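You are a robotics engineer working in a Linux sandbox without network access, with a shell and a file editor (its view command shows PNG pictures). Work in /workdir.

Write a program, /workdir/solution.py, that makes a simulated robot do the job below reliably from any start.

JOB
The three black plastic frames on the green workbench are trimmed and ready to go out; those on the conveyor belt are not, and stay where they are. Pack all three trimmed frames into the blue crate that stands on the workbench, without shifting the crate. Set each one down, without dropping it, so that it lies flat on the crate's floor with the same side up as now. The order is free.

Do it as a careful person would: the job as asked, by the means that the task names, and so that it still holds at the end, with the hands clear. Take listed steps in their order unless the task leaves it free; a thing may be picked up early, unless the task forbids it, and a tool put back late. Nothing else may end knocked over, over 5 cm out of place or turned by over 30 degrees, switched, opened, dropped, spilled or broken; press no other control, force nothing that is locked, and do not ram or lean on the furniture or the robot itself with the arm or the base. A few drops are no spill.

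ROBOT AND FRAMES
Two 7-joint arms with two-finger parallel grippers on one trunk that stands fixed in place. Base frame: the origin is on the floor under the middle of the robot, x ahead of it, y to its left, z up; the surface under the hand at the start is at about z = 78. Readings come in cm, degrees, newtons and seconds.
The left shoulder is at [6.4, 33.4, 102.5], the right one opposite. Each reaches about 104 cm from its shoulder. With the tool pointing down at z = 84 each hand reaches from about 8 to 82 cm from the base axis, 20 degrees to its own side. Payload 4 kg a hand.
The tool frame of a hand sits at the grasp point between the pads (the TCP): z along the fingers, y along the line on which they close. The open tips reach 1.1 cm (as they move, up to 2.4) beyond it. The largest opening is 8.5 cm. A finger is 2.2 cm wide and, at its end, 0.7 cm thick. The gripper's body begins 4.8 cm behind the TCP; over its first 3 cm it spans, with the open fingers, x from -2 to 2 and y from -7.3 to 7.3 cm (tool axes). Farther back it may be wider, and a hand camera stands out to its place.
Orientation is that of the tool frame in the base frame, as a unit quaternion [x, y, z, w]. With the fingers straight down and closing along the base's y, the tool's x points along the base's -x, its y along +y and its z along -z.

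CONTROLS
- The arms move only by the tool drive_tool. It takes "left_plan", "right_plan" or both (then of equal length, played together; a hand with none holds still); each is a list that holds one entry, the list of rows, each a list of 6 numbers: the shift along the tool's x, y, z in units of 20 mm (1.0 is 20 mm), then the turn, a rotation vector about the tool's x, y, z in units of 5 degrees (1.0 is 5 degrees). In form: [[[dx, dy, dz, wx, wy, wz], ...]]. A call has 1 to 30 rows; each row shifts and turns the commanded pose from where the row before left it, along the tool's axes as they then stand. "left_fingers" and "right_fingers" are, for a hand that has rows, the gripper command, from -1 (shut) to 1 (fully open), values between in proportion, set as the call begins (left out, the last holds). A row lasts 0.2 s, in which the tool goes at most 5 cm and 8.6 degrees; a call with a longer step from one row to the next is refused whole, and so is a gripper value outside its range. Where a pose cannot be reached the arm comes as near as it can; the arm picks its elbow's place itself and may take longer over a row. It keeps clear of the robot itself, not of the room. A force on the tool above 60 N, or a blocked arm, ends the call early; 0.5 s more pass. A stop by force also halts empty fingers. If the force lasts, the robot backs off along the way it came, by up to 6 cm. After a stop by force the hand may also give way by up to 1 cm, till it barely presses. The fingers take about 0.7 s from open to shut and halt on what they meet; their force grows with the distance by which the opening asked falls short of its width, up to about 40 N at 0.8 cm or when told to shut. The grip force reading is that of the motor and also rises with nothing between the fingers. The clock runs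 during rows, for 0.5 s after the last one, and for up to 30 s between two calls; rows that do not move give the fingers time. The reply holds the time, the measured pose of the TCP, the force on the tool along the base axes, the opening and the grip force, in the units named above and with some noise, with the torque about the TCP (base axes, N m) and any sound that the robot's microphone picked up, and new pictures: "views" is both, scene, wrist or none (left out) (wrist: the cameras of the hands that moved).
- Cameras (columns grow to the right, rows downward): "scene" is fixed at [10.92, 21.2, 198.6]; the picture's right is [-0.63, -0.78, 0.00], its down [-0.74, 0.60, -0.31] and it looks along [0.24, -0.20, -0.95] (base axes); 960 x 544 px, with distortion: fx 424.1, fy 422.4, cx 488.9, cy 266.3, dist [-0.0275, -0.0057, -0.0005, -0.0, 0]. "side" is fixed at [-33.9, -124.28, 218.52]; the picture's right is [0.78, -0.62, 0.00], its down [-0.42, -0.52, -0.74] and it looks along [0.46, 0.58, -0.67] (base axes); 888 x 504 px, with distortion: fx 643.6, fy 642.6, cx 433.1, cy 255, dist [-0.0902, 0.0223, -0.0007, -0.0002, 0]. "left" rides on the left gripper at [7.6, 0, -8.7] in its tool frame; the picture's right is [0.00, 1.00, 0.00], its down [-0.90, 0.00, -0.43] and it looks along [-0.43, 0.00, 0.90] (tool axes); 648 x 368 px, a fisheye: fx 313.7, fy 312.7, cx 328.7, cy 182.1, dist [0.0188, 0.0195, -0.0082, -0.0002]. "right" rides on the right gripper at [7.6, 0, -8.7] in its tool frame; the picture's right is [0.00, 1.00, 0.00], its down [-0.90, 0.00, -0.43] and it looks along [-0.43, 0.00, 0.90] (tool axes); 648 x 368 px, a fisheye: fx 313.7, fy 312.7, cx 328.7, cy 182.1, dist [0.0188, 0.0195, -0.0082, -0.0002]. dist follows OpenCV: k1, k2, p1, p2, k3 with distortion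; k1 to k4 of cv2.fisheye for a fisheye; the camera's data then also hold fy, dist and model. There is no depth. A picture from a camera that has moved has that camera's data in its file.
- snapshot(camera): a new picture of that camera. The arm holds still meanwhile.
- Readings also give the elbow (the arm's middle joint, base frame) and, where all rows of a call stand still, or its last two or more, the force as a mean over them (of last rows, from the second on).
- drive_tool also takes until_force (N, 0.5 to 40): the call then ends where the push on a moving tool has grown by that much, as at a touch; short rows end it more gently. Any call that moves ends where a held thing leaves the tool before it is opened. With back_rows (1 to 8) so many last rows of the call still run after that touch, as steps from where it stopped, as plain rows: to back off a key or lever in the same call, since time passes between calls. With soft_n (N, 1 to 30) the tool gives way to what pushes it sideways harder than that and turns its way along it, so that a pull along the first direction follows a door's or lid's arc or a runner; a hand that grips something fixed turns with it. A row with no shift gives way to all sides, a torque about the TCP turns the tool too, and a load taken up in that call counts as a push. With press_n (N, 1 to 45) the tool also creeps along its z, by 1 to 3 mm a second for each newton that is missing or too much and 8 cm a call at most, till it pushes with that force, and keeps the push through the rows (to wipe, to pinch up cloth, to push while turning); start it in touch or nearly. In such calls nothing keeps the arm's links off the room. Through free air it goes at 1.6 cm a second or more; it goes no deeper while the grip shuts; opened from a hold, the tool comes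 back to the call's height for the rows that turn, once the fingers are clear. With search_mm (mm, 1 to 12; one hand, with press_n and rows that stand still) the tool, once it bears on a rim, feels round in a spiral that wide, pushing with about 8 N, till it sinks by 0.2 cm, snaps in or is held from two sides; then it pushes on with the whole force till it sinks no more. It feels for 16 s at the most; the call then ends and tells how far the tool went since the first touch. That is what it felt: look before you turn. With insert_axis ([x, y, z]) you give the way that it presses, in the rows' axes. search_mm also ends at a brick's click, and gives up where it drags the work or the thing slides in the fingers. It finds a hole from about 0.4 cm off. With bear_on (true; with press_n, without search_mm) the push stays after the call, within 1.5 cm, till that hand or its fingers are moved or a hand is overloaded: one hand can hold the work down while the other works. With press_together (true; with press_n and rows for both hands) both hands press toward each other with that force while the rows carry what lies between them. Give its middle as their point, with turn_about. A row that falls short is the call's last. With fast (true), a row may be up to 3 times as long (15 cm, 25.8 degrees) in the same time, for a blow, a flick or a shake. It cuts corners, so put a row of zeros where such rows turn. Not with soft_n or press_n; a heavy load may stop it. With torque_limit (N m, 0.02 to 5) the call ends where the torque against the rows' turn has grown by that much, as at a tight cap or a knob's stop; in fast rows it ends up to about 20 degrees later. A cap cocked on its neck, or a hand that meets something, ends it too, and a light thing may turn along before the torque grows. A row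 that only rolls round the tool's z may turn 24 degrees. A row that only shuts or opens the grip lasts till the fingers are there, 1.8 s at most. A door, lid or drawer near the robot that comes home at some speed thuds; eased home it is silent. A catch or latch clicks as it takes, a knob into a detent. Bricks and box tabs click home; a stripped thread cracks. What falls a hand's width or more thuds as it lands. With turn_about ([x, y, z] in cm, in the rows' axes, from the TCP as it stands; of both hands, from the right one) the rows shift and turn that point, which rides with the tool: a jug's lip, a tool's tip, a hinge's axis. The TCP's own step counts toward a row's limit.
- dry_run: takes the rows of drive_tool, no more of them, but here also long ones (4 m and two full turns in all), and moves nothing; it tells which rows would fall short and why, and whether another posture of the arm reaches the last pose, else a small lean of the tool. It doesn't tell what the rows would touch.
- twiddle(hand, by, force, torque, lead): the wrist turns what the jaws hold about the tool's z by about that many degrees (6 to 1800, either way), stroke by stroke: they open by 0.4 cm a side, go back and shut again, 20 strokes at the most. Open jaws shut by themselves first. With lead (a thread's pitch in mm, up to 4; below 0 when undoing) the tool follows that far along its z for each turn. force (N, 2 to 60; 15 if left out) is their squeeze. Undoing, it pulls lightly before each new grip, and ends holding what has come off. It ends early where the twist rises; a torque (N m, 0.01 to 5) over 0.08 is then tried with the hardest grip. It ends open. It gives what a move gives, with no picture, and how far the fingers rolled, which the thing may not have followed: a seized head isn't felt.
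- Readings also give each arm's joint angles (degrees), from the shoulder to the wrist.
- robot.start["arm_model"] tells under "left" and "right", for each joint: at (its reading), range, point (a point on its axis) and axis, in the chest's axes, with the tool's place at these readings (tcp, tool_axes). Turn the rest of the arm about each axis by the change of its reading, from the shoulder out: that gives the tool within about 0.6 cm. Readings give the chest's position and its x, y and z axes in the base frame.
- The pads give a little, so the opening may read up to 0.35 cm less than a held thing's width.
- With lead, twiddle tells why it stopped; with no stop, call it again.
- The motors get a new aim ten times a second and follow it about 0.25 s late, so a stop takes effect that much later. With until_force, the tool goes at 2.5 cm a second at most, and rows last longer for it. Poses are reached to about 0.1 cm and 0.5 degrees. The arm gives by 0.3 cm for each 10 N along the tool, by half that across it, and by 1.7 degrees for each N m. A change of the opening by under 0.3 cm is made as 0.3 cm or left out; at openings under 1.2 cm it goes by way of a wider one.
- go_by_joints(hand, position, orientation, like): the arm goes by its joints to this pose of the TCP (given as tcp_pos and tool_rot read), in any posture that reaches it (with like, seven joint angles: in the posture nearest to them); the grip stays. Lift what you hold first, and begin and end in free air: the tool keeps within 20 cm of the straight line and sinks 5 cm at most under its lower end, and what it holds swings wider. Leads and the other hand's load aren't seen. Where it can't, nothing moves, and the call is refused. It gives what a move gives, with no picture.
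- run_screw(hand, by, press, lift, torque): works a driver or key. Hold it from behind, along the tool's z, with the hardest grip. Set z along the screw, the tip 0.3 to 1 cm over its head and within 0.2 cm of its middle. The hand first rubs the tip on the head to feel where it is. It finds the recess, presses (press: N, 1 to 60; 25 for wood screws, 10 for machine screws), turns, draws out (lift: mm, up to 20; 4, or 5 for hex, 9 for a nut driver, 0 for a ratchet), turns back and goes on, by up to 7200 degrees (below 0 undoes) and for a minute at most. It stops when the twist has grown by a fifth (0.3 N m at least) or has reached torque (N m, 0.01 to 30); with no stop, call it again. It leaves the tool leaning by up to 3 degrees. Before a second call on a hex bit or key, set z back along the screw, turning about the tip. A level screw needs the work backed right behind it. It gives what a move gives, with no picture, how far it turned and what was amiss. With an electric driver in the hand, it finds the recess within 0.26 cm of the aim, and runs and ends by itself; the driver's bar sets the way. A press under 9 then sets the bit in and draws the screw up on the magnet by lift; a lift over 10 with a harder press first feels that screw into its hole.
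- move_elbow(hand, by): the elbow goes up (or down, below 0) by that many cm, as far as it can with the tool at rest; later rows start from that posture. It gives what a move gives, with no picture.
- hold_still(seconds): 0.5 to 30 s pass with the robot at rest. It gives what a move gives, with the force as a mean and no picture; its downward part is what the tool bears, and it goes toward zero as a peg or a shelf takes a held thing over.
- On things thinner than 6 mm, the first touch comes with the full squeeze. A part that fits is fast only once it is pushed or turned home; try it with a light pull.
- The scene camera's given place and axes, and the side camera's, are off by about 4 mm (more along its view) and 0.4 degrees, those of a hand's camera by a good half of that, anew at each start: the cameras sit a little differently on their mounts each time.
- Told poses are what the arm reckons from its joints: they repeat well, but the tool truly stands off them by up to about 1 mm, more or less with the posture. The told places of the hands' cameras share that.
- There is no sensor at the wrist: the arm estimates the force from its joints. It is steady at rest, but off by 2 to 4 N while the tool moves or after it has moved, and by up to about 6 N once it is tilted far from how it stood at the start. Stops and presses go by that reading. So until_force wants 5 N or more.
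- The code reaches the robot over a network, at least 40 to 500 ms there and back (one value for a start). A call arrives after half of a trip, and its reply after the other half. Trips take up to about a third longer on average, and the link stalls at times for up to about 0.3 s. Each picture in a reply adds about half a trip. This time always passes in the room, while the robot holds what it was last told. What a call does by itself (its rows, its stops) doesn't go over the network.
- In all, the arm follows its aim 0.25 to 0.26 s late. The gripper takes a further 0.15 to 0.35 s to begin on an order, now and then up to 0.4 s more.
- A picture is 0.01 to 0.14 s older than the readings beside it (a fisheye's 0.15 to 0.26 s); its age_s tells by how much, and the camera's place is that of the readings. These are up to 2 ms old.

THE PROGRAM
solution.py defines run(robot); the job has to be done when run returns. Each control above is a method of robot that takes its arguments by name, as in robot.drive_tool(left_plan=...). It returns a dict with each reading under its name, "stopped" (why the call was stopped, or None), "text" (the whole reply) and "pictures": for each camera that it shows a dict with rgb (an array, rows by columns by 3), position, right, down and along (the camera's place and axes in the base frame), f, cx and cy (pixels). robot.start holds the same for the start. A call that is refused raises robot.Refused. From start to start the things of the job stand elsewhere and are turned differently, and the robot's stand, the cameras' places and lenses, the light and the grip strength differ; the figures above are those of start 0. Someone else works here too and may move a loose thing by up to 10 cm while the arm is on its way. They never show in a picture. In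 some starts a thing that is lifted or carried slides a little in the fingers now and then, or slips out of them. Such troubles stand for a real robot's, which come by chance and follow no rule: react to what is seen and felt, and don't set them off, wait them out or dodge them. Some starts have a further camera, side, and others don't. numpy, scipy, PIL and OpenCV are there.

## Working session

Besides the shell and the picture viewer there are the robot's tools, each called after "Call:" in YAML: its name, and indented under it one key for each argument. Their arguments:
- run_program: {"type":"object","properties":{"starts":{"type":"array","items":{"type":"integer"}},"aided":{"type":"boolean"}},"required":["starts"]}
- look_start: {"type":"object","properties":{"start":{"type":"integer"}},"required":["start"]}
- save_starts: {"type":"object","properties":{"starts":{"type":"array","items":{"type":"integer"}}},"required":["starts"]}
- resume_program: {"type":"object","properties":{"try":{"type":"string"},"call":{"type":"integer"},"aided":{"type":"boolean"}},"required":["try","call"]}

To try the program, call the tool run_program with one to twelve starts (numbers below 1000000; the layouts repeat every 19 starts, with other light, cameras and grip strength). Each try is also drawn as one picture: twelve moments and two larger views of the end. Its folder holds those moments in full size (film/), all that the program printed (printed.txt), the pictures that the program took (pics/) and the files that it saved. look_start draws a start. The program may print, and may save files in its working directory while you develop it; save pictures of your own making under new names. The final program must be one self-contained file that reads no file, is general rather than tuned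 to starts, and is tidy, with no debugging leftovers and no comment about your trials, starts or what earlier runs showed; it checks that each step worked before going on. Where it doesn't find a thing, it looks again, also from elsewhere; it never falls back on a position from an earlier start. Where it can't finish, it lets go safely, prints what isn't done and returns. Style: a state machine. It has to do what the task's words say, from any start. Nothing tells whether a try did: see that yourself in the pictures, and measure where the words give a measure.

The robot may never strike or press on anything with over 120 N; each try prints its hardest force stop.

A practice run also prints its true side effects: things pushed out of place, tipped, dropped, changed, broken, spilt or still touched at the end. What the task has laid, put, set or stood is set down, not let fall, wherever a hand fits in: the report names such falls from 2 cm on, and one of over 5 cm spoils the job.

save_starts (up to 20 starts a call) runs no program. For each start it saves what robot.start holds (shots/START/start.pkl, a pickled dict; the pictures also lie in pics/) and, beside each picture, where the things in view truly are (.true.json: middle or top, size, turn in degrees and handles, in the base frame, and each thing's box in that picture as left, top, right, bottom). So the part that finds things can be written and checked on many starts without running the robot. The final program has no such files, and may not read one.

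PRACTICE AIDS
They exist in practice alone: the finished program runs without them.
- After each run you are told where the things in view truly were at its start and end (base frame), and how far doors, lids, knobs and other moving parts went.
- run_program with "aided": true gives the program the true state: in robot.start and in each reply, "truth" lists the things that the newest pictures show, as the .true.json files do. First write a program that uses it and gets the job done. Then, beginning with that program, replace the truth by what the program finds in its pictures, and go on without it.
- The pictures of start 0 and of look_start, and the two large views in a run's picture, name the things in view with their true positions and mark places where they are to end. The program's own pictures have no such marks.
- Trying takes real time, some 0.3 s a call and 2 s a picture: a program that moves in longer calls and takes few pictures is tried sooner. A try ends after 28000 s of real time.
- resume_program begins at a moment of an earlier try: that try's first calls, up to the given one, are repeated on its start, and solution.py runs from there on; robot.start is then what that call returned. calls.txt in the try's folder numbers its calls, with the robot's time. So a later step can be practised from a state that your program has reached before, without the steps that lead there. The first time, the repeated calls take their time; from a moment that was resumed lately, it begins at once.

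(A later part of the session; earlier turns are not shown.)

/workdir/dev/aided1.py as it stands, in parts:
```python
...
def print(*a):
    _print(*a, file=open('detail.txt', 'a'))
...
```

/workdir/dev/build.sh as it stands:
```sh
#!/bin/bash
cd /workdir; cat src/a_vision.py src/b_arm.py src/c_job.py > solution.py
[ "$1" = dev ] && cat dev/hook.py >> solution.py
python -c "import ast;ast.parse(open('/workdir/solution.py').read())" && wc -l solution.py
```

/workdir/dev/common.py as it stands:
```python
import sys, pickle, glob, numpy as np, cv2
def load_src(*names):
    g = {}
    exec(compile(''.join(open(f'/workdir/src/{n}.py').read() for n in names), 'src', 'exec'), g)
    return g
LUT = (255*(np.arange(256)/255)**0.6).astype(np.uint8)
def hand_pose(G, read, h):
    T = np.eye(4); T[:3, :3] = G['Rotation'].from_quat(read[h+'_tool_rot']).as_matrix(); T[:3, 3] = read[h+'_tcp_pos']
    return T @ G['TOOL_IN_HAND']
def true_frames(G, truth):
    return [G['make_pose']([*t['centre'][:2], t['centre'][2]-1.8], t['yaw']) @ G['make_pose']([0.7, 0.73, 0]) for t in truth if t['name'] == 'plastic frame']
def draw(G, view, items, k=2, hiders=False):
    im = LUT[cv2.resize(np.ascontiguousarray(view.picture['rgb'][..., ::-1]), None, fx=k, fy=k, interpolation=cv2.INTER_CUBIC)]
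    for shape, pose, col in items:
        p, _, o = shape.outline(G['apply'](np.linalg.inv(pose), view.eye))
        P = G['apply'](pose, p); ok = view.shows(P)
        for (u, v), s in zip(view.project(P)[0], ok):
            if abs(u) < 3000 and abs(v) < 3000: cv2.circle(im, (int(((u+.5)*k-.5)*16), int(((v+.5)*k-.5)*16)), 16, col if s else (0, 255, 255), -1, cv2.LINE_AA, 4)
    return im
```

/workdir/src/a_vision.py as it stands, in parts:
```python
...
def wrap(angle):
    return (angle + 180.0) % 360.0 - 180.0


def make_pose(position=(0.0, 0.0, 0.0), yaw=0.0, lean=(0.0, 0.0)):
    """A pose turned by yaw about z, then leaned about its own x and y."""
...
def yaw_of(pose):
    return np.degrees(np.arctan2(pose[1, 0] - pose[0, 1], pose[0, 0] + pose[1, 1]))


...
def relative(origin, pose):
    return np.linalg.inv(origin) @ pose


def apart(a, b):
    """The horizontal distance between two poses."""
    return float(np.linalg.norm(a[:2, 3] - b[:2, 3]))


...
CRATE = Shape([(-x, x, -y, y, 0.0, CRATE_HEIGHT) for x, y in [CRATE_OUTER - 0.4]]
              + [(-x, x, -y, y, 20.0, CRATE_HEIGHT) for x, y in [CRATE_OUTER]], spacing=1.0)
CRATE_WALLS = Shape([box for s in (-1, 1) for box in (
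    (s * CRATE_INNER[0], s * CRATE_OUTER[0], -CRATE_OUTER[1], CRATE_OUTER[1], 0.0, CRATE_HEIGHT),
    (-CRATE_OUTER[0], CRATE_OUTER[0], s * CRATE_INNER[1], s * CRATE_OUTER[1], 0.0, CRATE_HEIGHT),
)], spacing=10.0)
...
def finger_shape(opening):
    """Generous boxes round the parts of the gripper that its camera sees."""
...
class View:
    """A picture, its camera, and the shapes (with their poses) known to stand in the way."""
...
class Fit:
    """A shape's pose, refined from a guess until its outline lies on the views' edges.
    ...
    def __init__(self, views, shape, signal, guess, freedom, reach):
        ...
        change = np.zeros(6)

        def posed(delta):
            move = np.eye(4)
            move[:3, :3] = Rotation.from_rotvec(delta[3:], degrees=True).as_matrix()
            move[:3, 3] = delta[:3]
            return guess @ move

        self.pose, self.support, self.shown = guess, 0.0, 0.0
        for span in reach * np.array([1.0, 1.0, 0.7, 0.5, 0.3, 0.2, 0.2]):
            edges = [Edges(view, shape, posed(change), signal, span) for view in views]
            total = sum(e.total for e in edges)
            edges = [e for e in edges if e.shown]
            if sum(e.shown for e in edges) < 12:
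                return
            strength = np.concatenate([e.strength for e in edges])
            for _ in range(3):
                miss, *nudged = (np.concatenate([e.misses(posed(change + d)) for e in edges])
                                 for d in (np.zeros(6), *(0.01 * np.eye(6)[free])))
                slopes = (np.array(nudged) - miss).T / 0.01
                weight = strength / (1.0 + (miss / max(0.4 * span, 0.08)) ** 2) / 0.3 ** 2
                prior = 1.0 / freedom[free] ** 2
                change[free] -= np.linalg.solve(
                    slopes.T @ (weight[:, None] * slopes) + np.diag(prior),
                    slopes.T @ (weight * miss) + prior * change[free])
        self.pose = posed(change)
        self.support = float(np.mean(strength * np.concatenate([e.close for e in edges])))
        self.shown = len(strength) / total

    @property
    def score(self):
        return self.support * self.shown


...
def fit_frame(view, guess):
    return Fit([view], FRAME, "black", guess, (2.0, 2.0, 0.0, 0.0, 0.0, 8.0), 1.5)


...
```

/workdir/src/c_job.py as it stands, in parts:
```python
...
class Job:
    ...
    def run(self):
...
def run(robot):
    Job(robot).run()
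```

View /workdir/runs/012_start101/film.png

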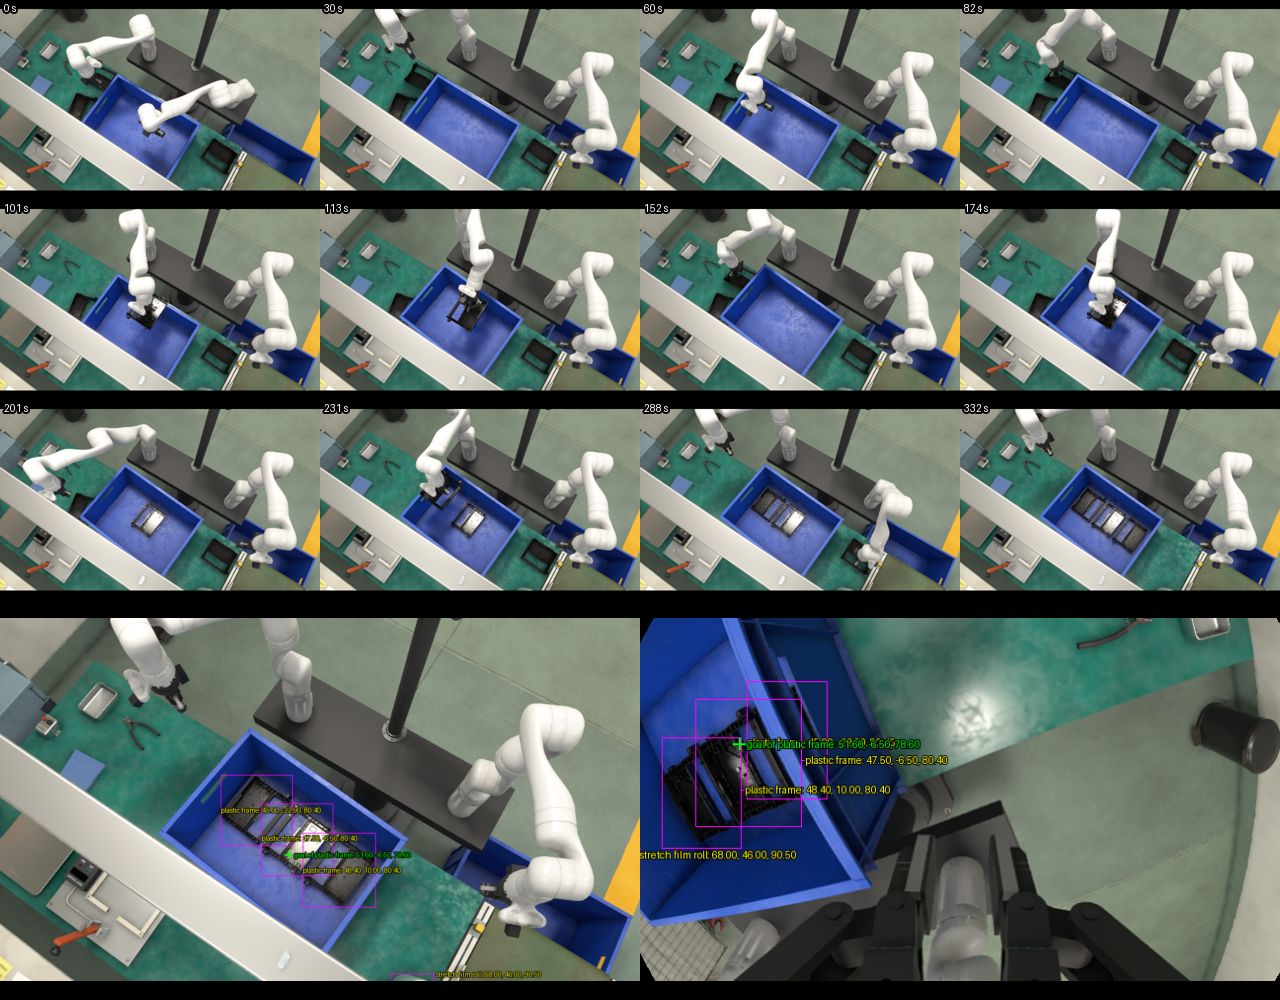

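```bash
cd /workdir; grep -l "leant" runs/*/detail.txt; python - <<'EOF'
p='src/a_vision.py'; s=open(p).read()
old=s[s.index("        self.pose = posed(change)\n"):s.index("    @property\n    def score")]
new='''        self.pose = posed(change)
        hits = strength * np.concatenate([e.close for e in edges])
        bearing = slopes[:, :2] ** 2
        self.plain = float(hits.mean())
        self.support = float(np.min(hits @ bearing / (bearing.sum(0) + 2.0)))
        self.shown = len(strength) / total

'''
s=s.replace(old,new)
s=s.replace("self.pose, self.support, self.shown = guess, 0.0, 0.0","self.pose, self.support, self.shown = guess, 0.0, 0.0; self.plain = 0")
open(p,'w').write(s)
EOF
cd dev; cat > t12.py <<'EOF'
from common import *
from multiprocessing import Pool
from collections import defaultdict
G = load_src('a_vision'); globals().update(G)
def mk(l,C=None):
    return View(l['pic'],hiders=([] if l['cam']=='scene' else [(finger_shape(l['read'][l['cam']+'_finger_gap']), hand_pose(G,l['read'],l['cam']))])+([] if C is None else [(CRATE_WALLS,C)]))
def one(run):
    rng=np.random.default_rng(1)
    L = pickle.load(open(run+'/log.pkl', 'rb')); out=[]
    cr = [t for l in L for t in l['truth'] if t['name']=='blue crate'][0]; cr = cr.get('top', cr.get('centre')); C=make_pose([*cr[:2],78])
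    hv=[mk(l) for l in L if l['cam']!='scene' and l['tag']=='survey'][:4]
    F=lambda vs,g: Fit(vs, CRATE, "blue", g, (3.0, 3.0, 0.0, 0.0, 0.0, 6.0), 3.0)
    for name,vs in (('crate4',hv),('crateL',hv[:2]),('crateR',hv[2:]),*[('crateS',[mk(l)]) for l in L if l['cam']=='scene']):
        for d in ((0,0),(7,0),(-7,0),(0,7),(0,-7)):
            f=F(vs,C@make_pose([*d,0])); e=apart(f.pose,C)
            if e<1.8 and d==(0,0) or e>2.5: out.append((name,e<1.8,f.plain,f.support,f.shown,e,abs(yaw_of(f.pose))))
    for l in L:
        if l['cam']=='scene' or l['tag'] not in ('survey','hover','align','grip','release','inspect','back_off'): continue
        v=mk(l,C); H=hand_pose(G,l['read'],l['cam'])
        for T in true_frames(G,l['truth']):
            if l['tag'] not in ('survey','inspect') and apart(T,H)>(3 if H[2,3]<100 else 12): continue
            for d in ((0,0),(3,0),(-4,0),(0,4),(0,-6)):
                f=fit_frame(v,T@make_pose([*d,0])); e=apart(f.pose,T)
                if f.shown>(.7 if H[2,3]>100 else .3) and (e<1 and d==(0,0) or e>1.5): out.append((l['tag'],e<1,f.plain,f.support,f.shown,e,0))
    return out
runs=sorted(glob.glob('/workdir/runs/01[01]_*'))
with Pool(2) as p: R=sum(p.map(one,runs),[])
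np.set_printoptions(linewidth=150,suppress=True)
for name in sorted({r[0] for r in R}):
    T=np.array([r[2:] for r in R if r[0]==name and r[1]]); F=np.array([r[2:] for r in R if r[0]==name and not r[1]])
    print(name,len(T),'true plain',np.percentile(T[:,0],[0,5,50]).round(2),'dir',np.percentile(T[:,1],[0,5,50]).round(2),'err',T[:,3:].max(0).round(1),'| false plain',np.percentile(F[:,0],[95,100]).round(2),'dir',np.percentile(F[:,1],[95,100]).round(2))
EOF
python t12.py
```

```text
runs/012_start101/detail.txt
align 65 true plain [0.61 0.79 0.9 ] dir [0.48 0.72 0.83] err [0.7 0. ] | false plain [0.71 0.82] dir [0.52 0.57]
back_off 6 true plain [0.68 0.7  0.8 ] dir [0.58 0.61 0.73] err [0.6 0. ] | false plain [0.42 0.51] dir [0.39 0.48]
crate4 14 true plain [0.75 0.77 0.88] dir [0.67 0.67 0.81] err [0.7 0.7] | false plain [0.5  0.51] dir [0.01 0.01]
crateL 14 true plain [0.88 0.89 0.94] dir [0.85 0.85 0.89] err [0.7 0.6] | false plain [0.48 0.48] dir [0.01 0.03]
crateR 14 true plain [0.69 0.73 0.88] dir [0.58 0.61 0.81] err [1.1 1.3] | false plain [0.44 0.44] dir [0.02 0.02]
crateS 58 true plain [0.63 0.66 0.89] dir [0.52 0.57 0.79] err [1.1 1. ] | false plain [0.57 0.65] dir [0.23 0.49]
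grip 42 true plain [0.65 0.67 0.91] dir [0.51 0.54 0.82] err [0.7 0. ] | false plain [0.7 0.8] dir [0.58 0.7 ]
hover 49 true plain [0.6  0.72 0.83] dir [0.59 0.62 0.77] err [0.7 0. ] | false plain [0.47 0.67] dir [0.26 0.35]
inspect 42 true plain [0.69 0.76 0.85] dir [0.59 0.66 0.79] err [0.6 0. ] | false plain [0.52 0.58] dir [0.43 0.49]
release 42 true plain [0.69 0.73 0.92] dir [0.62 0.68 0.83] err [0.7 0. ] | false plain [0.72 0.8 ] dir [0.59 0.64]
survey 69 true plain [0.55 0.65 0.85] dir [0.29 0.52 0.79] err [0.9 0. ] | false plain [0.52 0.63] dir [0.35 0.49]
```

```bash
cd /workdir/dev; cat > t13.py <<'EOF'
from common import *
from multiprocessing import Pool
G = load_src('a_vision'); globals().update(G)
def one(run):
    rng=np.random.default_rng(1)
    L = pickle.load(open(run+'/log.pkl', 'rb')); out=[]
    cr = [t for l in L for t in l['truth'] if t['name']=='blue crate'][0]; cr = cr.get('top', cr.get('centre')); C=make_pose([*cr[:2],78])
    for i,l in enumerate(L):
        if l['tag'] not in ('hover',): continue
        H=hand_pose(G,l['read'],l['cam'])
    for i,l in enumerate(L):
        if l['tag'] not in ('align','grip'): continue
        H=hand_pose(G,l['read'],l['cam'])
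        v=View(l['pic'],hiders=[(finger_shape(l['read'][l['cam']+'_finger_gap']), H),(CRATE_WALLS,C)])
        T=min(true_frames(G,l['truth']),key=lambda T:apart(T,H))
        if apart(T,H)>1:
            g=at=make_pose([*H[:2,3],78],yaw_of(H)+180*round(wrap(yaw_of(T)-yaw_of(H))/180)); f=fit_frame(v,g); out.append(('real',round(f.support,2),relative(T,g)[:2,3].round(1).tolist(),run[-7:],i)); continue
        f=fit_frame(v,T); out.append(('true',round(f.support,2),l['tag'],run[-7:],i))
        for k in range(12):
            a=rng.uniform(0,6.28); r=rng.uniform(4,10); g=T@make_pose([r*np.cos(a),r*np.sin(a),0],rng.normal()*2)
            f=fit_frame(v,g)
            out.append(('false',round(f.support,2)*(apart(f.pose,g)<1.5 and f.shown>.3),relative(T,g)[:2,3].round(1).tolist(),l['tag'],round(f.shown,2)))
    return out
runs=sorted(glob.glob('/workdir/runs/01[01]_*'))
with Pool(2) as p: R=sum(p.map(one,runs),[])
print([r for r in R if r[0]=='real'])
print(sorted([r for r in R if r[0]=='true'])[:8])
F=sorted([r for r in R if r[0]=='false'],key=lambda r:-r[1]); print(len(F),[sum(r[1]>t for r in F) for t in (.4,.5,.6)]); print(F[:12])
EOF
python t13.py
```

```text
[('real', 0.02, [8.3, 4.0], '_start1', 8), ('real', 0.01, [4.3, -3.5], 'start12', 29), ('real', 0.03, [3.7, -6.1], 'start15', 8), ('real', 0.73, [1.3, 0.1], 'start16', 19), ('real', 0.02, [-5.7, 2.1], 'start17', 8), ('real', 0.22, [-1.4, 5.4], 'start19', 28), ('real', 0.06, [5.2, 1.7], 'start20', 8), ('real', 0.21, [0.6, 7.6], 'start23', 8)]
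[('true', 0.48, 'align', 'start13', 17), ('true', 0.51, 'grip', 'start13', 18), ('true', 0.54, 'grip', 'start20', 32), ('true', 0.54, 'grip', 'start21', 9), ('true', 0.56, 'grip', 'start21', 30), ('true', 0.58, 'align', 'start13', 8), ('true', 0.58, 'grip', 'start20', 12), ('true', 0.61, 'grip', '_start1', 13)]
1272 [36, 11, 1]
[('false', 0.65, [0.6, -5.2], 'grip', 0.44), ('false', 0.6, [0.6, -5.2], 'grip', 0.41), ('false', 0.56, [1.2, -5.6], 'grip', 0.42), ('false', 0.55, [0.6, -5.2], 'grip', 0.41), ('false', 0.55, [1.2, -5.6], 'align', 0.61), ('false', 0.54, [0.2, 5.5], 'align', 0.68), ('false', 0.54, [1.2, -5.6], 'grip', 0.42), ('false', 0.53, [-0.5, -7.9], 'grip', 0.34), ('false', 0.52, [1.1, 4.7], 'align', 0.68), ('false', 0.52, [0.6, -5.2], 'align', 0.61), ('false', 0.52, [1.3, -8.6], 'align', 0.46), ('false', 0.5, [1.2, 4.7], 'grip', 0.53)]
```

```bash
cd /workdir && wc -l src/*.py dev/hook.py dev/build.sh && cat src/a_vision.py
```

```text
  424 src/a_vision.py
  157 src/b_arm.py
  414 src/c_job.py
   42 dev/hook.py
    4 dev/build.sh
 1041 total
"""Pack the three trimmed frames from the workbench into the blue crate.

The crate and the frames are found by fitting box models of them to the edges in the pictures.
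Each frame is gripped by its middle rib, where it hangs level and the hand stays within its
outline, and is lowered on to a free place of the crate's floor until the floor is felt.
Lengths are in cm, angles in degrees; a pose is a 4 x 4 matrix in the base frame.
"""
import dataclasses
import enum
import itertools

import cv2
import numpy as np
from scipy.spatial.transform import Rotation

BENCH_Z = 78.0
CRATE_FLOOR = 0.6                       # above the bench
CRATE_HEIGHT = 25.0
CRATE_OUTER = np.array([20.0, 28.0])    # half sizes
CRATE_INNER = np.array([18.0, 26.0])


# ---------------------------------------------------------------- geometry

def wrap(angle):
    return (angle + 180.0) % 360.0 - 180.0


def make_pose(position=(0.0, 0.0, 0.0), yaw=0.0, lean=(0.0, 0.0)):
    """A pose turned by yaw about z, then leaned about its own x and y."""
    pose = np.eye(4)
    turn = Rotation.from_euler("z", yaw, degrees=True)
    pose[:3, :3] = (turn * Rotation.from_rotvec([*lean, 0.0], degrees=True)).as_matrix()
    pose[:3, 3] = position
    return pose


def yaw_of(pose):
    return np.degrees(np.arctan2(pose[1, 0] - pose[0, 1], pose[0, 0] + pose[1, 1]))


def lean_of(pose):
    rest = make_pose(yaw=-yaw_of(pose))[:3, :3] @ pose[:3, :3]
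    return Rotation.from_matrix(rest).as_rotvec(degrees=True)[:2]


def tilt_of(pose):
    return np.degrees(np.arccos(np.clip(pose[2, 2], -1.0, 1.0)))


def apply(pose, points):
    return np.asarray(points, float) @ pose[:3, :3].T + pose[:3, 3]


def relative(origin, pose):
    return np.linalg.inv(origin) @ pose


def apart(a, b):
    """The horizontal distance between two poses."""
    return float(np.linalg.norm(a[:2, 3] - b[:2, 3]))


def unit(vectors):
    return vectors / (np.linalg.norm(vectors, axis=-1, keepdims=True) + 1e-12)


class Shape:
    """A union of boxes, each given as (x0, x1, y0, y1, z0, z1) in the shape's own axes."""

    def __init__(self, boxes, spacing=0.5):
        boxes = np.array(boxes, float).reshape(-1, 3, 2)
        self.low, self.high = boxes.min(2), boxes.max(2)
        self.spacing = spacing
        self.corners = np.array([c for box in boxes for c in itertools.product(*box)])
        samples = []
        axes = np.eye(3)
        for low, high in zip(self.low, self.high):
            for i, (s, t) in itertools.product(range(3), itertools.product((-1, 1), repeat=2)):
                j, k = (i + 1) % 3, (i + 2) % 3
                count = int((high[i] - low[i]) / spacing)
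                for share in (np.arange(count) + 0.5) / max(count, 1):
                    point = low + share * (high - low)
                    point[j], point[k] = (low, high)[s > 0][j], (low, high)[t > 0][k]
                    samples.append([point, axes[i], s * axes[j], t * axes[k]])
        self.edge_samples = np.array(samples)

    def blocks(self, eye, points, far=np.inf):
        """Which rays from eye through points meet the shape; far = 1 ends them at the points."""
        rays = points - eye
        rays = np.where(np.abs(rays) < 1e-9, 1e-9, rays)[:, None]
        a, b = (self.low - eye) / rays, (self.high - eye) / rays
        enter, leave = np.minimum(a, b).max(2), np.maximum(a, b).min(2)
        return ((enter < leave) & (leave > 0) & (enter < far)).any(1)

    def outline(self, eye):
        """Points of the silhouette seen from eye, with the edge's and the outward direction."""
        points, along, face_a, face_b = self.edge_samples.transpose(1, 0, 2)
        rays = points - eye
        outward = unit(np.cross(rays, along))
        outward *= np.sign((outward * (face_a + face_b)).sum(1))[:, None]
        keep = (rays * face_a).sum(1) * (rays * face_b).sum(1) < 0
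        for gap in (0.04, 0.4):
            keep[keep] = ~self.blocks(eye, points[keep] + gap * outward[keep])
        return points[keep], along[keep], outward[keep]


# A frame's origin is on its underside, below the centre of the middle rib, which runs along x.
FRAME = Shape([
    (-8.65, 8.65, -8.10, -7.90, 0.0, 3.6),     # back wall
    (-8.65, -8.45, -8.10, -6.30, 0.0, 3.6),    # its returns
    (8.45, 8.65, -8.10, -6.30, 0.0, 3.6),
    (-8.65, -7.40, -8.10, 6.55, 0.0, 2.4),     # end walls
    (7.40, 8.65, -8.10, 6.55, 0.0, 2.4),
    (-8.65, -8.45, 1.65, 6.55, 0.0, 3.6),      # their raised front parts
    (8.45, 8.65, 1.65, 6.55, 0.0, 3.6),
    (-8.65, -7.70, 6.35, 6.55, 0.0, 3.6),
    (7.70, 8.65, 6.35, 6.55, 0.0, 3.6),
    (-7.40, 7.40, -8.10, 0.60, 0.0, 0.25),     # floor
    (-7.40, 7.40, -0.60, 0.60, 0.0, 2.0),      # middle rib
    (-3.40, 3.40, 0.60, 1.20, 0.0, 0.25),      # its foot
    (-7.40, 7.40, 5.24, 6.55, 0.0, 1.7),       # front bar
    (-10.2, -8.65, 4.60, 5.40, 0.5, 3.0),      # lugs
    (-9.50, -8.65, 3.70, 4.60, 0.5, 2.0),
    (-9.45, -8.65, -6.70, -5.20, 0.5, 1.9),
])
FRAME_CENTRE = np.array([0.0, -0.78, 0.0])
CRATE = Shape([(-x, x, -y, y, 0.0, CRATE_HEIGHT) for x, y in [CRATE_OUTER - 0.4]]
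              + [(-x, x, -y, y, 20.0, CRATE_HEIGHT) for x, y in [CRATE_OUTER]], spacing=1.0)
CRATE_WALLS = Shape([box for s in (-1, 1) for box in (
    (s * CRATE_INNER[0], s * CRATE_OUTER[0], -CRATE_OUTER[1], CRATE_OUTER[1], 0.0, CRATE_HEIGHT),
    (-CRATE_OUTER[0], CRATE_OUTER[0], s * CRATE_INNER[1], s * CRATE_OUTER[1], 0.0, CRATE_HEIGHT),
)], spacing=10.0)

# A hand's pose is the tool's, turned over: x points to the camera and z up the wrist.
TOOL_IN_HAND = np.diag([1.0, -1.0, -1.0, 1.0])


def tip_length(opening):
    """How far the finger tips reach beyond the TCP."""
    return np.sqrt(5.7 ** 2 - (opening / 2 - 0.65) ** 2) - 3.3


def pad_shape(opening):
    y, z = opening / 2, -tip_length(opening)
    return Shape([(-1.1, 1.1, s * y, s * (y + 0.7), z, z + 3.75) for s in (-1, 1)], spacing=0.15)


def finger_shape(opening):
    """Generous boxes round the parts of the gripper that its camera sees."""
    y, z = opening / 2, -tip_length(opening)
    return Shape([box for s in (-1, 1) for box in (
        (-1.4, 1.4, s * (y - 0.25), s * (y + 1.5), z - 0.25, z + 4.0),
        (-2.1, 2.1, s * (y - 0.9), s * (y + 3.2), z + 3.6, 9.0),
        (-2.1, 2.1, 0.0, s * 7.6, z + 5.0, 12.0),
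    )], spacing=5.0)


# ---------------------------------------------------------------- vision

class View:
    """A picture, its camera, and the shapes (with their poses) known to stand in the way."""

    def __init__(self, picture, shift=(0.0, 0.0, 0.0), hiders=()):
        self.picture = picture
        self.eye = np.asarray(picture["position"], float) + shift
        self.axes = np.array([picture["right"], picture["down"], picture["along"]], float)
        self.hiders = list(hiders)
        rgb = np.asarray(picture["rgb"], np.float32)
        red, green, blue = cv2.split(rgb)
        value = rgb.max(2)
        self.size = np.array(value.shape[::-1])
        # In each signal the thing that is looked for is low, and its surroundings are high.
        self.signals = {
            "black": value + 12.0,
            "grey": value + 2.0 * (value - rgb.min(2)) + 12.0,
            "blue": 100.0 - 250.0 * np.clip((blue - np.maximum(red, green)) / (blue + 30.0),
                                            0.0, 0.3),
            "cool": (np.minimum(green, blue) - red) / (green + 30.0),
        }

    def project(self, points):
        """Pixels of points; those outside the lens's field go far off the picture."""
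        x, y, z = np.moveaxis((points - self.eye) @ self.axes.T, -1, 0)
        k = self.picture.get("dist", np.zeros(5))
        radius = np.hypot(x, y) + 1e-9
        angle = np.arctan2(radius, z)
        if self.picture.get("model") == "fisheye":
            scale = angle * np.polyval([*k[3::-1], 1.0], angle ** 2) / radius
            u, v, seen = x * scale, y * scale, angle < 1.07
        else:
            seen = angle < 1.0
            a, b = (np.where(seen, c, 0.0) / np.where(seen, z, 1.0) for c in (x, y))
            r2 = a * a + b * b
            scale = np.polyval([k[4], k[1], k[0], 1.0], r2)
            u = a * scale + 2 * k[2] * a * b + k[3] * (r2 + 2 * a * a)
            v = b * scale + 2 * k[3] * a * b + k[2] * (r2 + 2 * b * b)
        u = self.picture["f"] * u + self.picture["cx"]
        v = self.picture.get("fy", self.picture["f"]) * v + self.picture["cy"]
        return np.stack([u, v], -1), seen

    def shows(self, points):
        pixels, seen = self.project(points)
        seen &= ((pixels > 3) & (pixels < self.size - 4)).all(-1)
        for shape, pose in self.hiders:
            back = np.linalg.inv(pose)
            seen[seen] = ~shape.blocks(apply(back, self.eye), apply(back, points[seen]), far=1.0)
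        return seen

    def sample(self, signal, pixels):
        return cv2.remap(self.signals[signal], pixels.astype(np.float32), None,
                         cv2.INTER_LINEAR, borderMode=cv2.BORDER_REPLICATE)


class Edges:
    """The picture edges that lie within reach (cm) of a shape's outline in one view."""

    def __init__(self, view, shape, pose, signal, reach):
        self.view = view
        points, along, outward = shape.outline(apply(np.linalg.inv(pose), view.eye))
        self.total = len(points)
        seen = view.shows(apply(pose, points + 0.2 * outward))
        self.points, along, outward = points[seen], along[seen], outward[seen]
        self.shown = len(self.points)
        if not self.shown:
            return
        here, ahead, beside = (view.project(apply(pose, self.points + 0.05 * step))[0]
                               for step in (0.0, along, outward))
        tangent = unit(ahead - here)
        self.normal = tangent[:, ::-1] * [1, -1]
        self.normal *= np.sign(((beside - here) * self.normal).sum(1))[:, None]
        self.scale = np.linalg.norm(beside - here, axis=1) / 0.05
        radius = np.maximum(reach * self.scale, 2.5)
        steps = np.arange(-int(radius.max()) - 3, int(radius.max()) + 4)
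        line = here[:, None] + steps[:, None] * self.normal[:, None]
        profile = np.mean([view.sample(signal, line + side * tangent[:, None])
                           for side in (-1, 0, 1)], 0)
        inner, outer = profile[:, :-4] + profile[:, 1:-3], profile[:, 3:-1] + profile[:, 4:]
        steps, rise = steps[2:-2], outer - inner
        contrast = rise / (outer + inner)
        peak = (rise >= np.roll(rise, 1, 1)) & (rise > np.roll(rise, -1, 1))
        merit = peak * np.minimum(contrast, 0.5) * (1.0 - 0.5 * (steps / radius[:, None]) ** 2)
        merit[np.abs(steps) > radius[:, None]] = 0.0
        best = merit[:, 1:-1].argmax(1) + 1
        rows = np.arange(self.shown)
        a, b, c = (rise[rows, best + d] for d in (-1, 0, 1))
        offset = steps[best] + np.clip(0.5 * (c - a) / np.maximum(2 * b - a - c, 1e-6), -0.5, 0.5)
        self.found = here + offset[:, None] * self.normal
        self.strength = np.clip((contrast[rows, best] - 0.08) / 0.12, 0.0, 1.0)
        self.strength *= merit[rows, best] > 0
        self.close = np.abs(offset) < np.maximum(1.5, 0.75 * reach * self.scale)

    def misses(self, pose):
        """By how many cm the outline at this pose misses the edges."""
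        pixels = self.view.project(apply(pose, self.points))[0]
        return ((pixels - self.found) * self.normal).sum(1) / self.scale


class Fit:
    """A shape's pose, refined from a guess until its outline lies on the views' edges.

    freedom says how far the guess may be off along and about its own axes (0: not at all).
    support is the share of the visible outline that lies on edges; shown the share in view.
    """

    def __init__(self, views, shape, signal, guess, freedom, reach):
        freedom = np.array(freedom, float)
        free = np.flatnonzero(freedom)
        change = np.zeros(6)

        def posed(delta):
            move = np.eye(4)
            move[:3, :3] = Rotation.from_rotvec(delta[3:], degrees=True).as_matrix()
            move[:3, 3] = delta[:3]
            return guess @ move

        self.pose, self.support, self.shown = guess, 0.0, 0.0; self.plain = 0
        for span in reach * np.array([1.0, 1.0, 0.7, 0.5, 0.3, 0.2, 0.2]):
            edges = [Edges(view, shape, posed(change), signal, span) for view in views]
            total = sum(e.total for e in edges)
            edges = [e for e in edges if e.shown]
            if sum(e.shown for e in edges) < 12:
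                return
            strength = np.concatenate([e.strength for e in edges])
            for _ in range(3):
                miss, *nudged = (np.concatenate([e.misses(posed(change + d)) for e in edges])
                                 for d in (np.zeros(6), *(0.01 * np.eye(6)[free])))
                slopes = (np.array(nudged) - miss).T / 0.01
                weight = strength / (1.0 + (miss / max(0.4 * span, 0.08)) ** 2) / 0.3 ** 2
                prior = 1.0 / freedom[free] ** 2
                change[free] -= np.linalg.solve(
                    slopes.T @ (weight[:, None] * slopes) + np.diag(prior),
                    slopes.T @ (weight * miss) + prior * change[free])
        self.pose = posed(change)
        hits = strength * np.concatenate([e.close for e in edges])
        bearing = slopes[:, :2] ** 2
        self.plain = float(hits.mean())
        self.support = float(np.min(hits @ bearing / (bearing.sum(0) + 2.0)))
        self.shown = len(strength) / total

    @property
    def score(self):
        return self.support * self.shown


CELL = 0.5
GRID = np.stack(np.meshgrid(np.arange(5.0, 105.0, CELL), np.arange(-100.0, 100.0, CELL), [0.0],
                            indexing="ij"), -1)[:, :, 0]


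def plan_map(view, signal, heights):
    """A signal's logarithm over GRID, low where a thing fills both heights, and what is seen."""
    layers = [GRID + [0.0, 0.0, BENCH_Z + height] for height in heights]
    level = np.max([view.sample(signal, view.project(layer)[0]) for layer in layers], 0)
    return np.log(level), np.all([view.shows(layer) for layer in layers], 0)


def guesses(level, seen, shape, rim, count):
    """The places and yaws at which a shape's walls stand out most from a rim round the shape."""
    half = int((np.linalg.norm(shape.corners[:, :2], axis=1).max() + rim) / CELL)
    offsets = np.moveaxis(np.mgrid[-half:half + 1, -half:half + 1], 0, -1) * CELL
    images = (level * seen).astype(np.float32), seen.astype(np.float32)
    yaws = np.arange(-180.0, 180.0, 7.5)
    scores = []
    for yaw in yaws:
        local = (offsets @ make_pose(yaw=yaw)[:2, :2])[:, :, None]
        beyond = np.maximum(shape.low[:, :2] - local, local - shape.high[:, :2]).max(3)
        walls = beyond[:, :, shape.high[:, 2] > 1.0].min(2) < 0.2
        around = (beyond.min(2) > 0.5) & (beyond.min(2) < rim)
        means, shares = [], []
        for part in (walls, around):
            total, share = (cv2.filter2D(image, -1, (part / part.sum()).astype(np.float32),
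                                         borderType=cv2.BORDER_CONSTANT) for image in images)
            means.append(total / np.maximum(share, 0.01))
            shares.append(share)
        scores.append((means[1] - means[0]) * np.clip(2.0 * np.minimum(*shares) - 0.6, 0.0, 1.0))
    best, turn = np.max(scores, 0), np.argmax(scores, 0)
    found = []
    while len(found) < count and best.max() > 0.15:
        cell = np.unravel_index(best.argmax(), best.shape)
        found.append((GRID[cell][:2], yaws[turn[cell]]))
        best[np.linalg.norm(GRID - GRID[cell], axis=2) < 8.0] = 0.0
    return found


def fit_crate(views, guess):
    fit = Fit(views, CRATE, "blue", guess, (3.0, 3.0, 0.0, 0.0, 0.0, 6.0), 3.0)
    return fit.pose if fit.support > 0.45 else None


def find_crate(views):
    """The crate's pose, with its x pointing away from the robot, or None."""
    maps = [plan_map(view, "blue", (1.0, CRATE_HEIGHT - 1.0)) for view in views]
    count = np.sum([seen for _, seen in maps], 0)
    level = np.sum([level * seen for level, seen in maps], 0) / np.maximum(count, 1)
    for place, yaw in guesses(level, count > 0, CRATE, 5.0, 1):
        return fit_crate(views, make_pose([*place, BENCH_Z], wrap(2 * yaw) / 2))
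    return None


def in_crate(crate, pose):
    return bool((np.abs(relative(crate, pose)[:2, 3]) < CRATE_INNER).all())


def ground_z(crate, pose):
    return BENCH_Z + CRATE_FLOOR * in_crate(crate, pose)


def off_the_belt(view, pose):
    """Whether the ground round a frame is the teal mat or the blue crate, not the olive belt."""
    ring = apply(pose, [FRAME_CENTRE + apply(make_pose(yaw=angle), [13.0, 0.0, 0.0])
                        for angle in range(0, 360, 5)])
    cool = view.sample("cool", view.project(ring)[0][None])[0][view.shows(ring)]
    return len(cool) > 0 and np.percentile(cool, 75) > 0.12


def fit_frame(view, guess):
    return Fit([view], FRAME, "black", guess, (2.0, 2.0, 0.0, 0.0, 0.0, 8.0), 1.5)


def find_frames(view, crate):
    """The fits of all frames that a view shows on the bench or in the crate."""
    fits = []
    for place, yaw in guesses(*plan_map(view, "grey", (0.3, 2.0)), FRAME, 2.0, 8):
        guess = make_pose([*place, 0.0], yaw)
        guess[2, 3] = ground_z(crate, guess)
        fits += [fit_frame(view, guess), fit_frame(view, guess @ make_pose(2 * FRAME_CENTRE, 180.0))]
    found = []
    for fit in sorted(fits, key=lambda fit: -fit.score):
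        if (fit.support > 0.6 and fit.score > 0.5 and off_the_belt(view, fit.pose)
                and all(apart(fit.pose, other.pose) > 12.0 for other in found)):
            found.append(fit)
    return found


def locate_frame(view, crate, last):
    """The pose of the frame that was last seen at a pose, or None."""
    fits = [fit_frame(view, last)]
    if fits[0].support < 0.8:
        fits += [fit for fit in find_frames(view, crate) if apart(fit.pose, last) < 13.0]
    best = max(fits, key=lambda fit: fit.score)
    return best.pose if best.support > 0.6 and best.shown > 0.3 else None


def locate_held(view, hand, held):
    """A gripped frame's pose in the hand's axes, starting from the last one known, or None."""
    best = None
    for pitch, slide in itertools.product((0.0, 10.0, -10.0, 20.0, -20.0), (0.0, 2.0, -2.0)):
        guess = hand @ make_pose([slide, 0.0, 0.0], 0.0, (0.0, pitch)) @ held
        fit = Fit([view], FRAME, "black", guess, (1.5, 0.3, 0.7, 2.0, 10.0, 2.0), 1.2)
        if fit.shown > 0.2 and (best is None or fit.support > best.support):
            best = fit
        if best and best.support > 0.8:
            break
    if best is None or best.support < 0.55:
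        return None
    # Between the flat pads the rib can only slide in its own plane.
    found = relative(hand, best.pose)
    return make_pose(found[:3, 3] * [1.0, 0.0, 1.0], 180.0 * round(yaw_of(found) / 180.0),
                     (0.0, lean_of(found)[1]))


def lies_flat(crate, pose):
    return tilt_of(pose) < 4.0 and abs(pose[2, 3] - ground_z(crate, pose)) < 0.7
```

```bash
cd /workdir && cat src/b_arm.py
```

```text
# ---------------------------------------------------------------- arms

TRAVEL_Z = BENCH_Z + CRATE_HEIGHT + 8.0     # a carried frame clears the crate's rim
HOME_Z = TRAVEL_Z + 7.0
WRIST = np.array([0.0, 0.0, 31.0])          # in the hand's axes
REACH = 71.0                                # from the shoulder to the wrist
NEAREST = 24.0                              # the same, horizontally, at the bench's height
WIDE, NARROW = 8.5, 2.3                     # openings; the narrow one fits beside the middle rib
TOUCH = 6.0                                 # N
HAND = Shape([
    (-2.0, 2.0, -6.7, 6.7, 0.0, 9.0),       # gripper
    (0.0, 10.0, -1.3, 1.3, 8.0, 11.0),      # camera
    (-5.4, 8.0, -4.6, 4.6, 9.0, 31.0),      # wrist
], spacing=1.0)


def at_height(pose, z):
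    raised = pose.copy()
    raised[2, 3] = z
    return raised


def turn_between(a, b):
    return np.degrees(Rotation.from_matrix(relative(a, b)[:3, :3]).magnitude())


def alike(a, b, distance, angle):
    return np.linalg.norm(a[:3, 3] - b[:3, 3]) < distance and turn_between(a, b) < angle


class Arm:
    """One arm with its gripper and camera."""

    def __init__(self, robot, name):
        self.robot, self.name = robot, name
        self.side = 1.0 if name == "left" else -1.0
        self.reply = robot.start
        self.shoulder = np.add(robot.start["chest position"],
                               robot.start["arm_model"][name]["point"][1])
        self.home = self.outward(23.0, 35.0, HOME_Z)
        self.camera_shift = None

    def reading(self, key):
        return self.reply[f"{self.name}_{key}"]

    @property
    def pose(self):
        tool = make_pose(self.reading("tcp_pos"))
        tool[:3, :3] = Rotation.from_quat(self.reading("tool_rot")).as_matrix()
        return tool @ TOOL_IN_HAND

    @property
    def opening(self):
        return self.reading("finger_gap")

    @property
    def holding(self):
        return 0.8 < self.opening < 1.7

    def outward(self, bearing, radius, z):
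        """The pose at a bearing (to the arm's own side) and radius from the shoulder."""
        pose = make_pose([*self.shoulder[:2], z], self.side * bearing)
        return pose @ make_pose([radius, 0.0, 0.0])

    def bearing(self, pose):
        x, y = pose[:2, 3] - self.shoulder[:2]
        return np.degrees(np.arctan2(y, x))

    def twist(self, pose):
        """About where the last joint stands at a pose."""
        return wrap(yaw_of(pose) - self.bearing(pose))

    def lacking(self, pose, nearest=0.0):
        """The horizontal shift that would bring the wrist into reach at a pose."""
        *flat, up = apply(pose, WRIST) - self.shoulder
        radius = np.linalg.norm(flat)
        allowed = np.clip(radius, nearest, np.sqrt(max(REACH ** 2 - up ** 2, nearest ** 2)))
        return np.array([*flat, 0.0]) * (allowed / radius - 1.0)

    def leaned(self, pose):
        """The pose, leaned about the TCP as far as it takes to reach it."""
        turn = np.cross([0.0, 0.0, 1.0], self.lacking(pose, NEAREST)) / WRIST[2]
        result = pose.copy()
        result[:3, :3] = Rotation.from_rotvec(turn).as_matrix() @ pose[:3, :3]
        return result

    def drive(self, rows, **options):
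        self.reply = self.robot.drive_tool(**{f"{self.name}_plan": [rows]}, **options)

    def move(self, goal, step=4.0, **options):
        """Go straight to the nearest pose in reach, easing in and out; True on arrival."""
        goal = make_pose(self.lacking(goal)) @ goal
        here = self.pose
        if alike(here, goal, 0.05, 0.2):
            return True
        wound = self.bearing(here) - self.side * self.reading("joint angles")[6]
        start = np.r_[here[:3, 3], wound + wrap(yaw_of(here) - wound), lean_of(here)]
        way = np.r_[goal[:3, 3], self.bearing(goal) + self.twist(goal), lean_of(goal)] - start
        if abs(wrap(way[3])) < 20.0:
            way[3] = wrap(way[3])
        count = int(np.ceil(max(np.linalg.norm(way[:3]) / step, np.linalg.norm(way[3:]) / 7.0))) + 1
        weights = np.ones(count)
        weights[[0, -1]] = 0.5
        rows = []
        for share in np.cumsum(weights) / weights.sum():
            values = start + share * way
            there = make_pose(values[:3], values[3], values[4:])
            row = relative(here @ TOOL_IN_HAND, there @ TOOL_IN_HAND)
            turn = Rotation.from_matrix(row[:3, :3]).as_rotvec(degrees=True)
            rows.append(np.r_[row[:3, 3] / 2.0, turn / 5.0].tolist())
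            here = there
        for first in range(0, count, 30):
            self.drive(rows[first:first + 30], **options)
            if self.reply["stopped"]:
                return False
        return alike(self.pose, goal, 0.6, 3.0)

    def feel(self, goal):
        """Move slowly, and stop at a touch; True on arrival."""
        return self.move(goal, step=0.5, until_force=TOUCH)

    def rise(self):
        """Go straight up to the travelling height, if the hand is below it."""
        here = self.pose
        return here[2, 3] > TRAVEL_Z - 1.0 or self.move(at_height(here, TRAVEL_Z), step=3.0)

    def set_opening(self, width):
        self.drive([[0.0] * 6], **{f"{self.name}_fingers": 2.0 * width / WIDE - 1.0})

    def unfold(self):
        """Go home from any start, into the posture with the elbow up and the wrist unwound."""
        self.rise()
        here = self.pose
        place = self.outward(self.side * self.bearing(here), 40.0, HOME_Z + 1.0)[:3, 3]
        self.move(make_pose(place, yaw_of(here)))
        tool = Rotation.from_matrix((self.home @ TOOL_IN_HAND)[:3, :3])
        try:
            self.reply = self.robot.go_by_joints(
                hand=self.name, position=self.home[:3, 3].tolist(),
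                orientation=tool.as_quat().tolist(),
                like=[-self.side * float(self.bearing(self.home)), 10.0, 0.0, 80.0, 0.0, 90.0, 0.0])
        except self.robot.Refused:
            pass
        return self.go_home()

    def go_home(self):
        return self.rise() and self.move(self.home)

    def look(self, hiders=()):
        """Let the arm settle, and take a picture with its camera."""
        self.drive([[0.0] * 6], views="wrist")
        pose = self.pose
        shift = np.zeros(3) if self.camera_shift is None else pose[:3, :3] @ self.camera_shift
        return View(self.reply["pictures"][self.name], shift,
                    [(finger_shape(self.opening), pose), *hiders])
```

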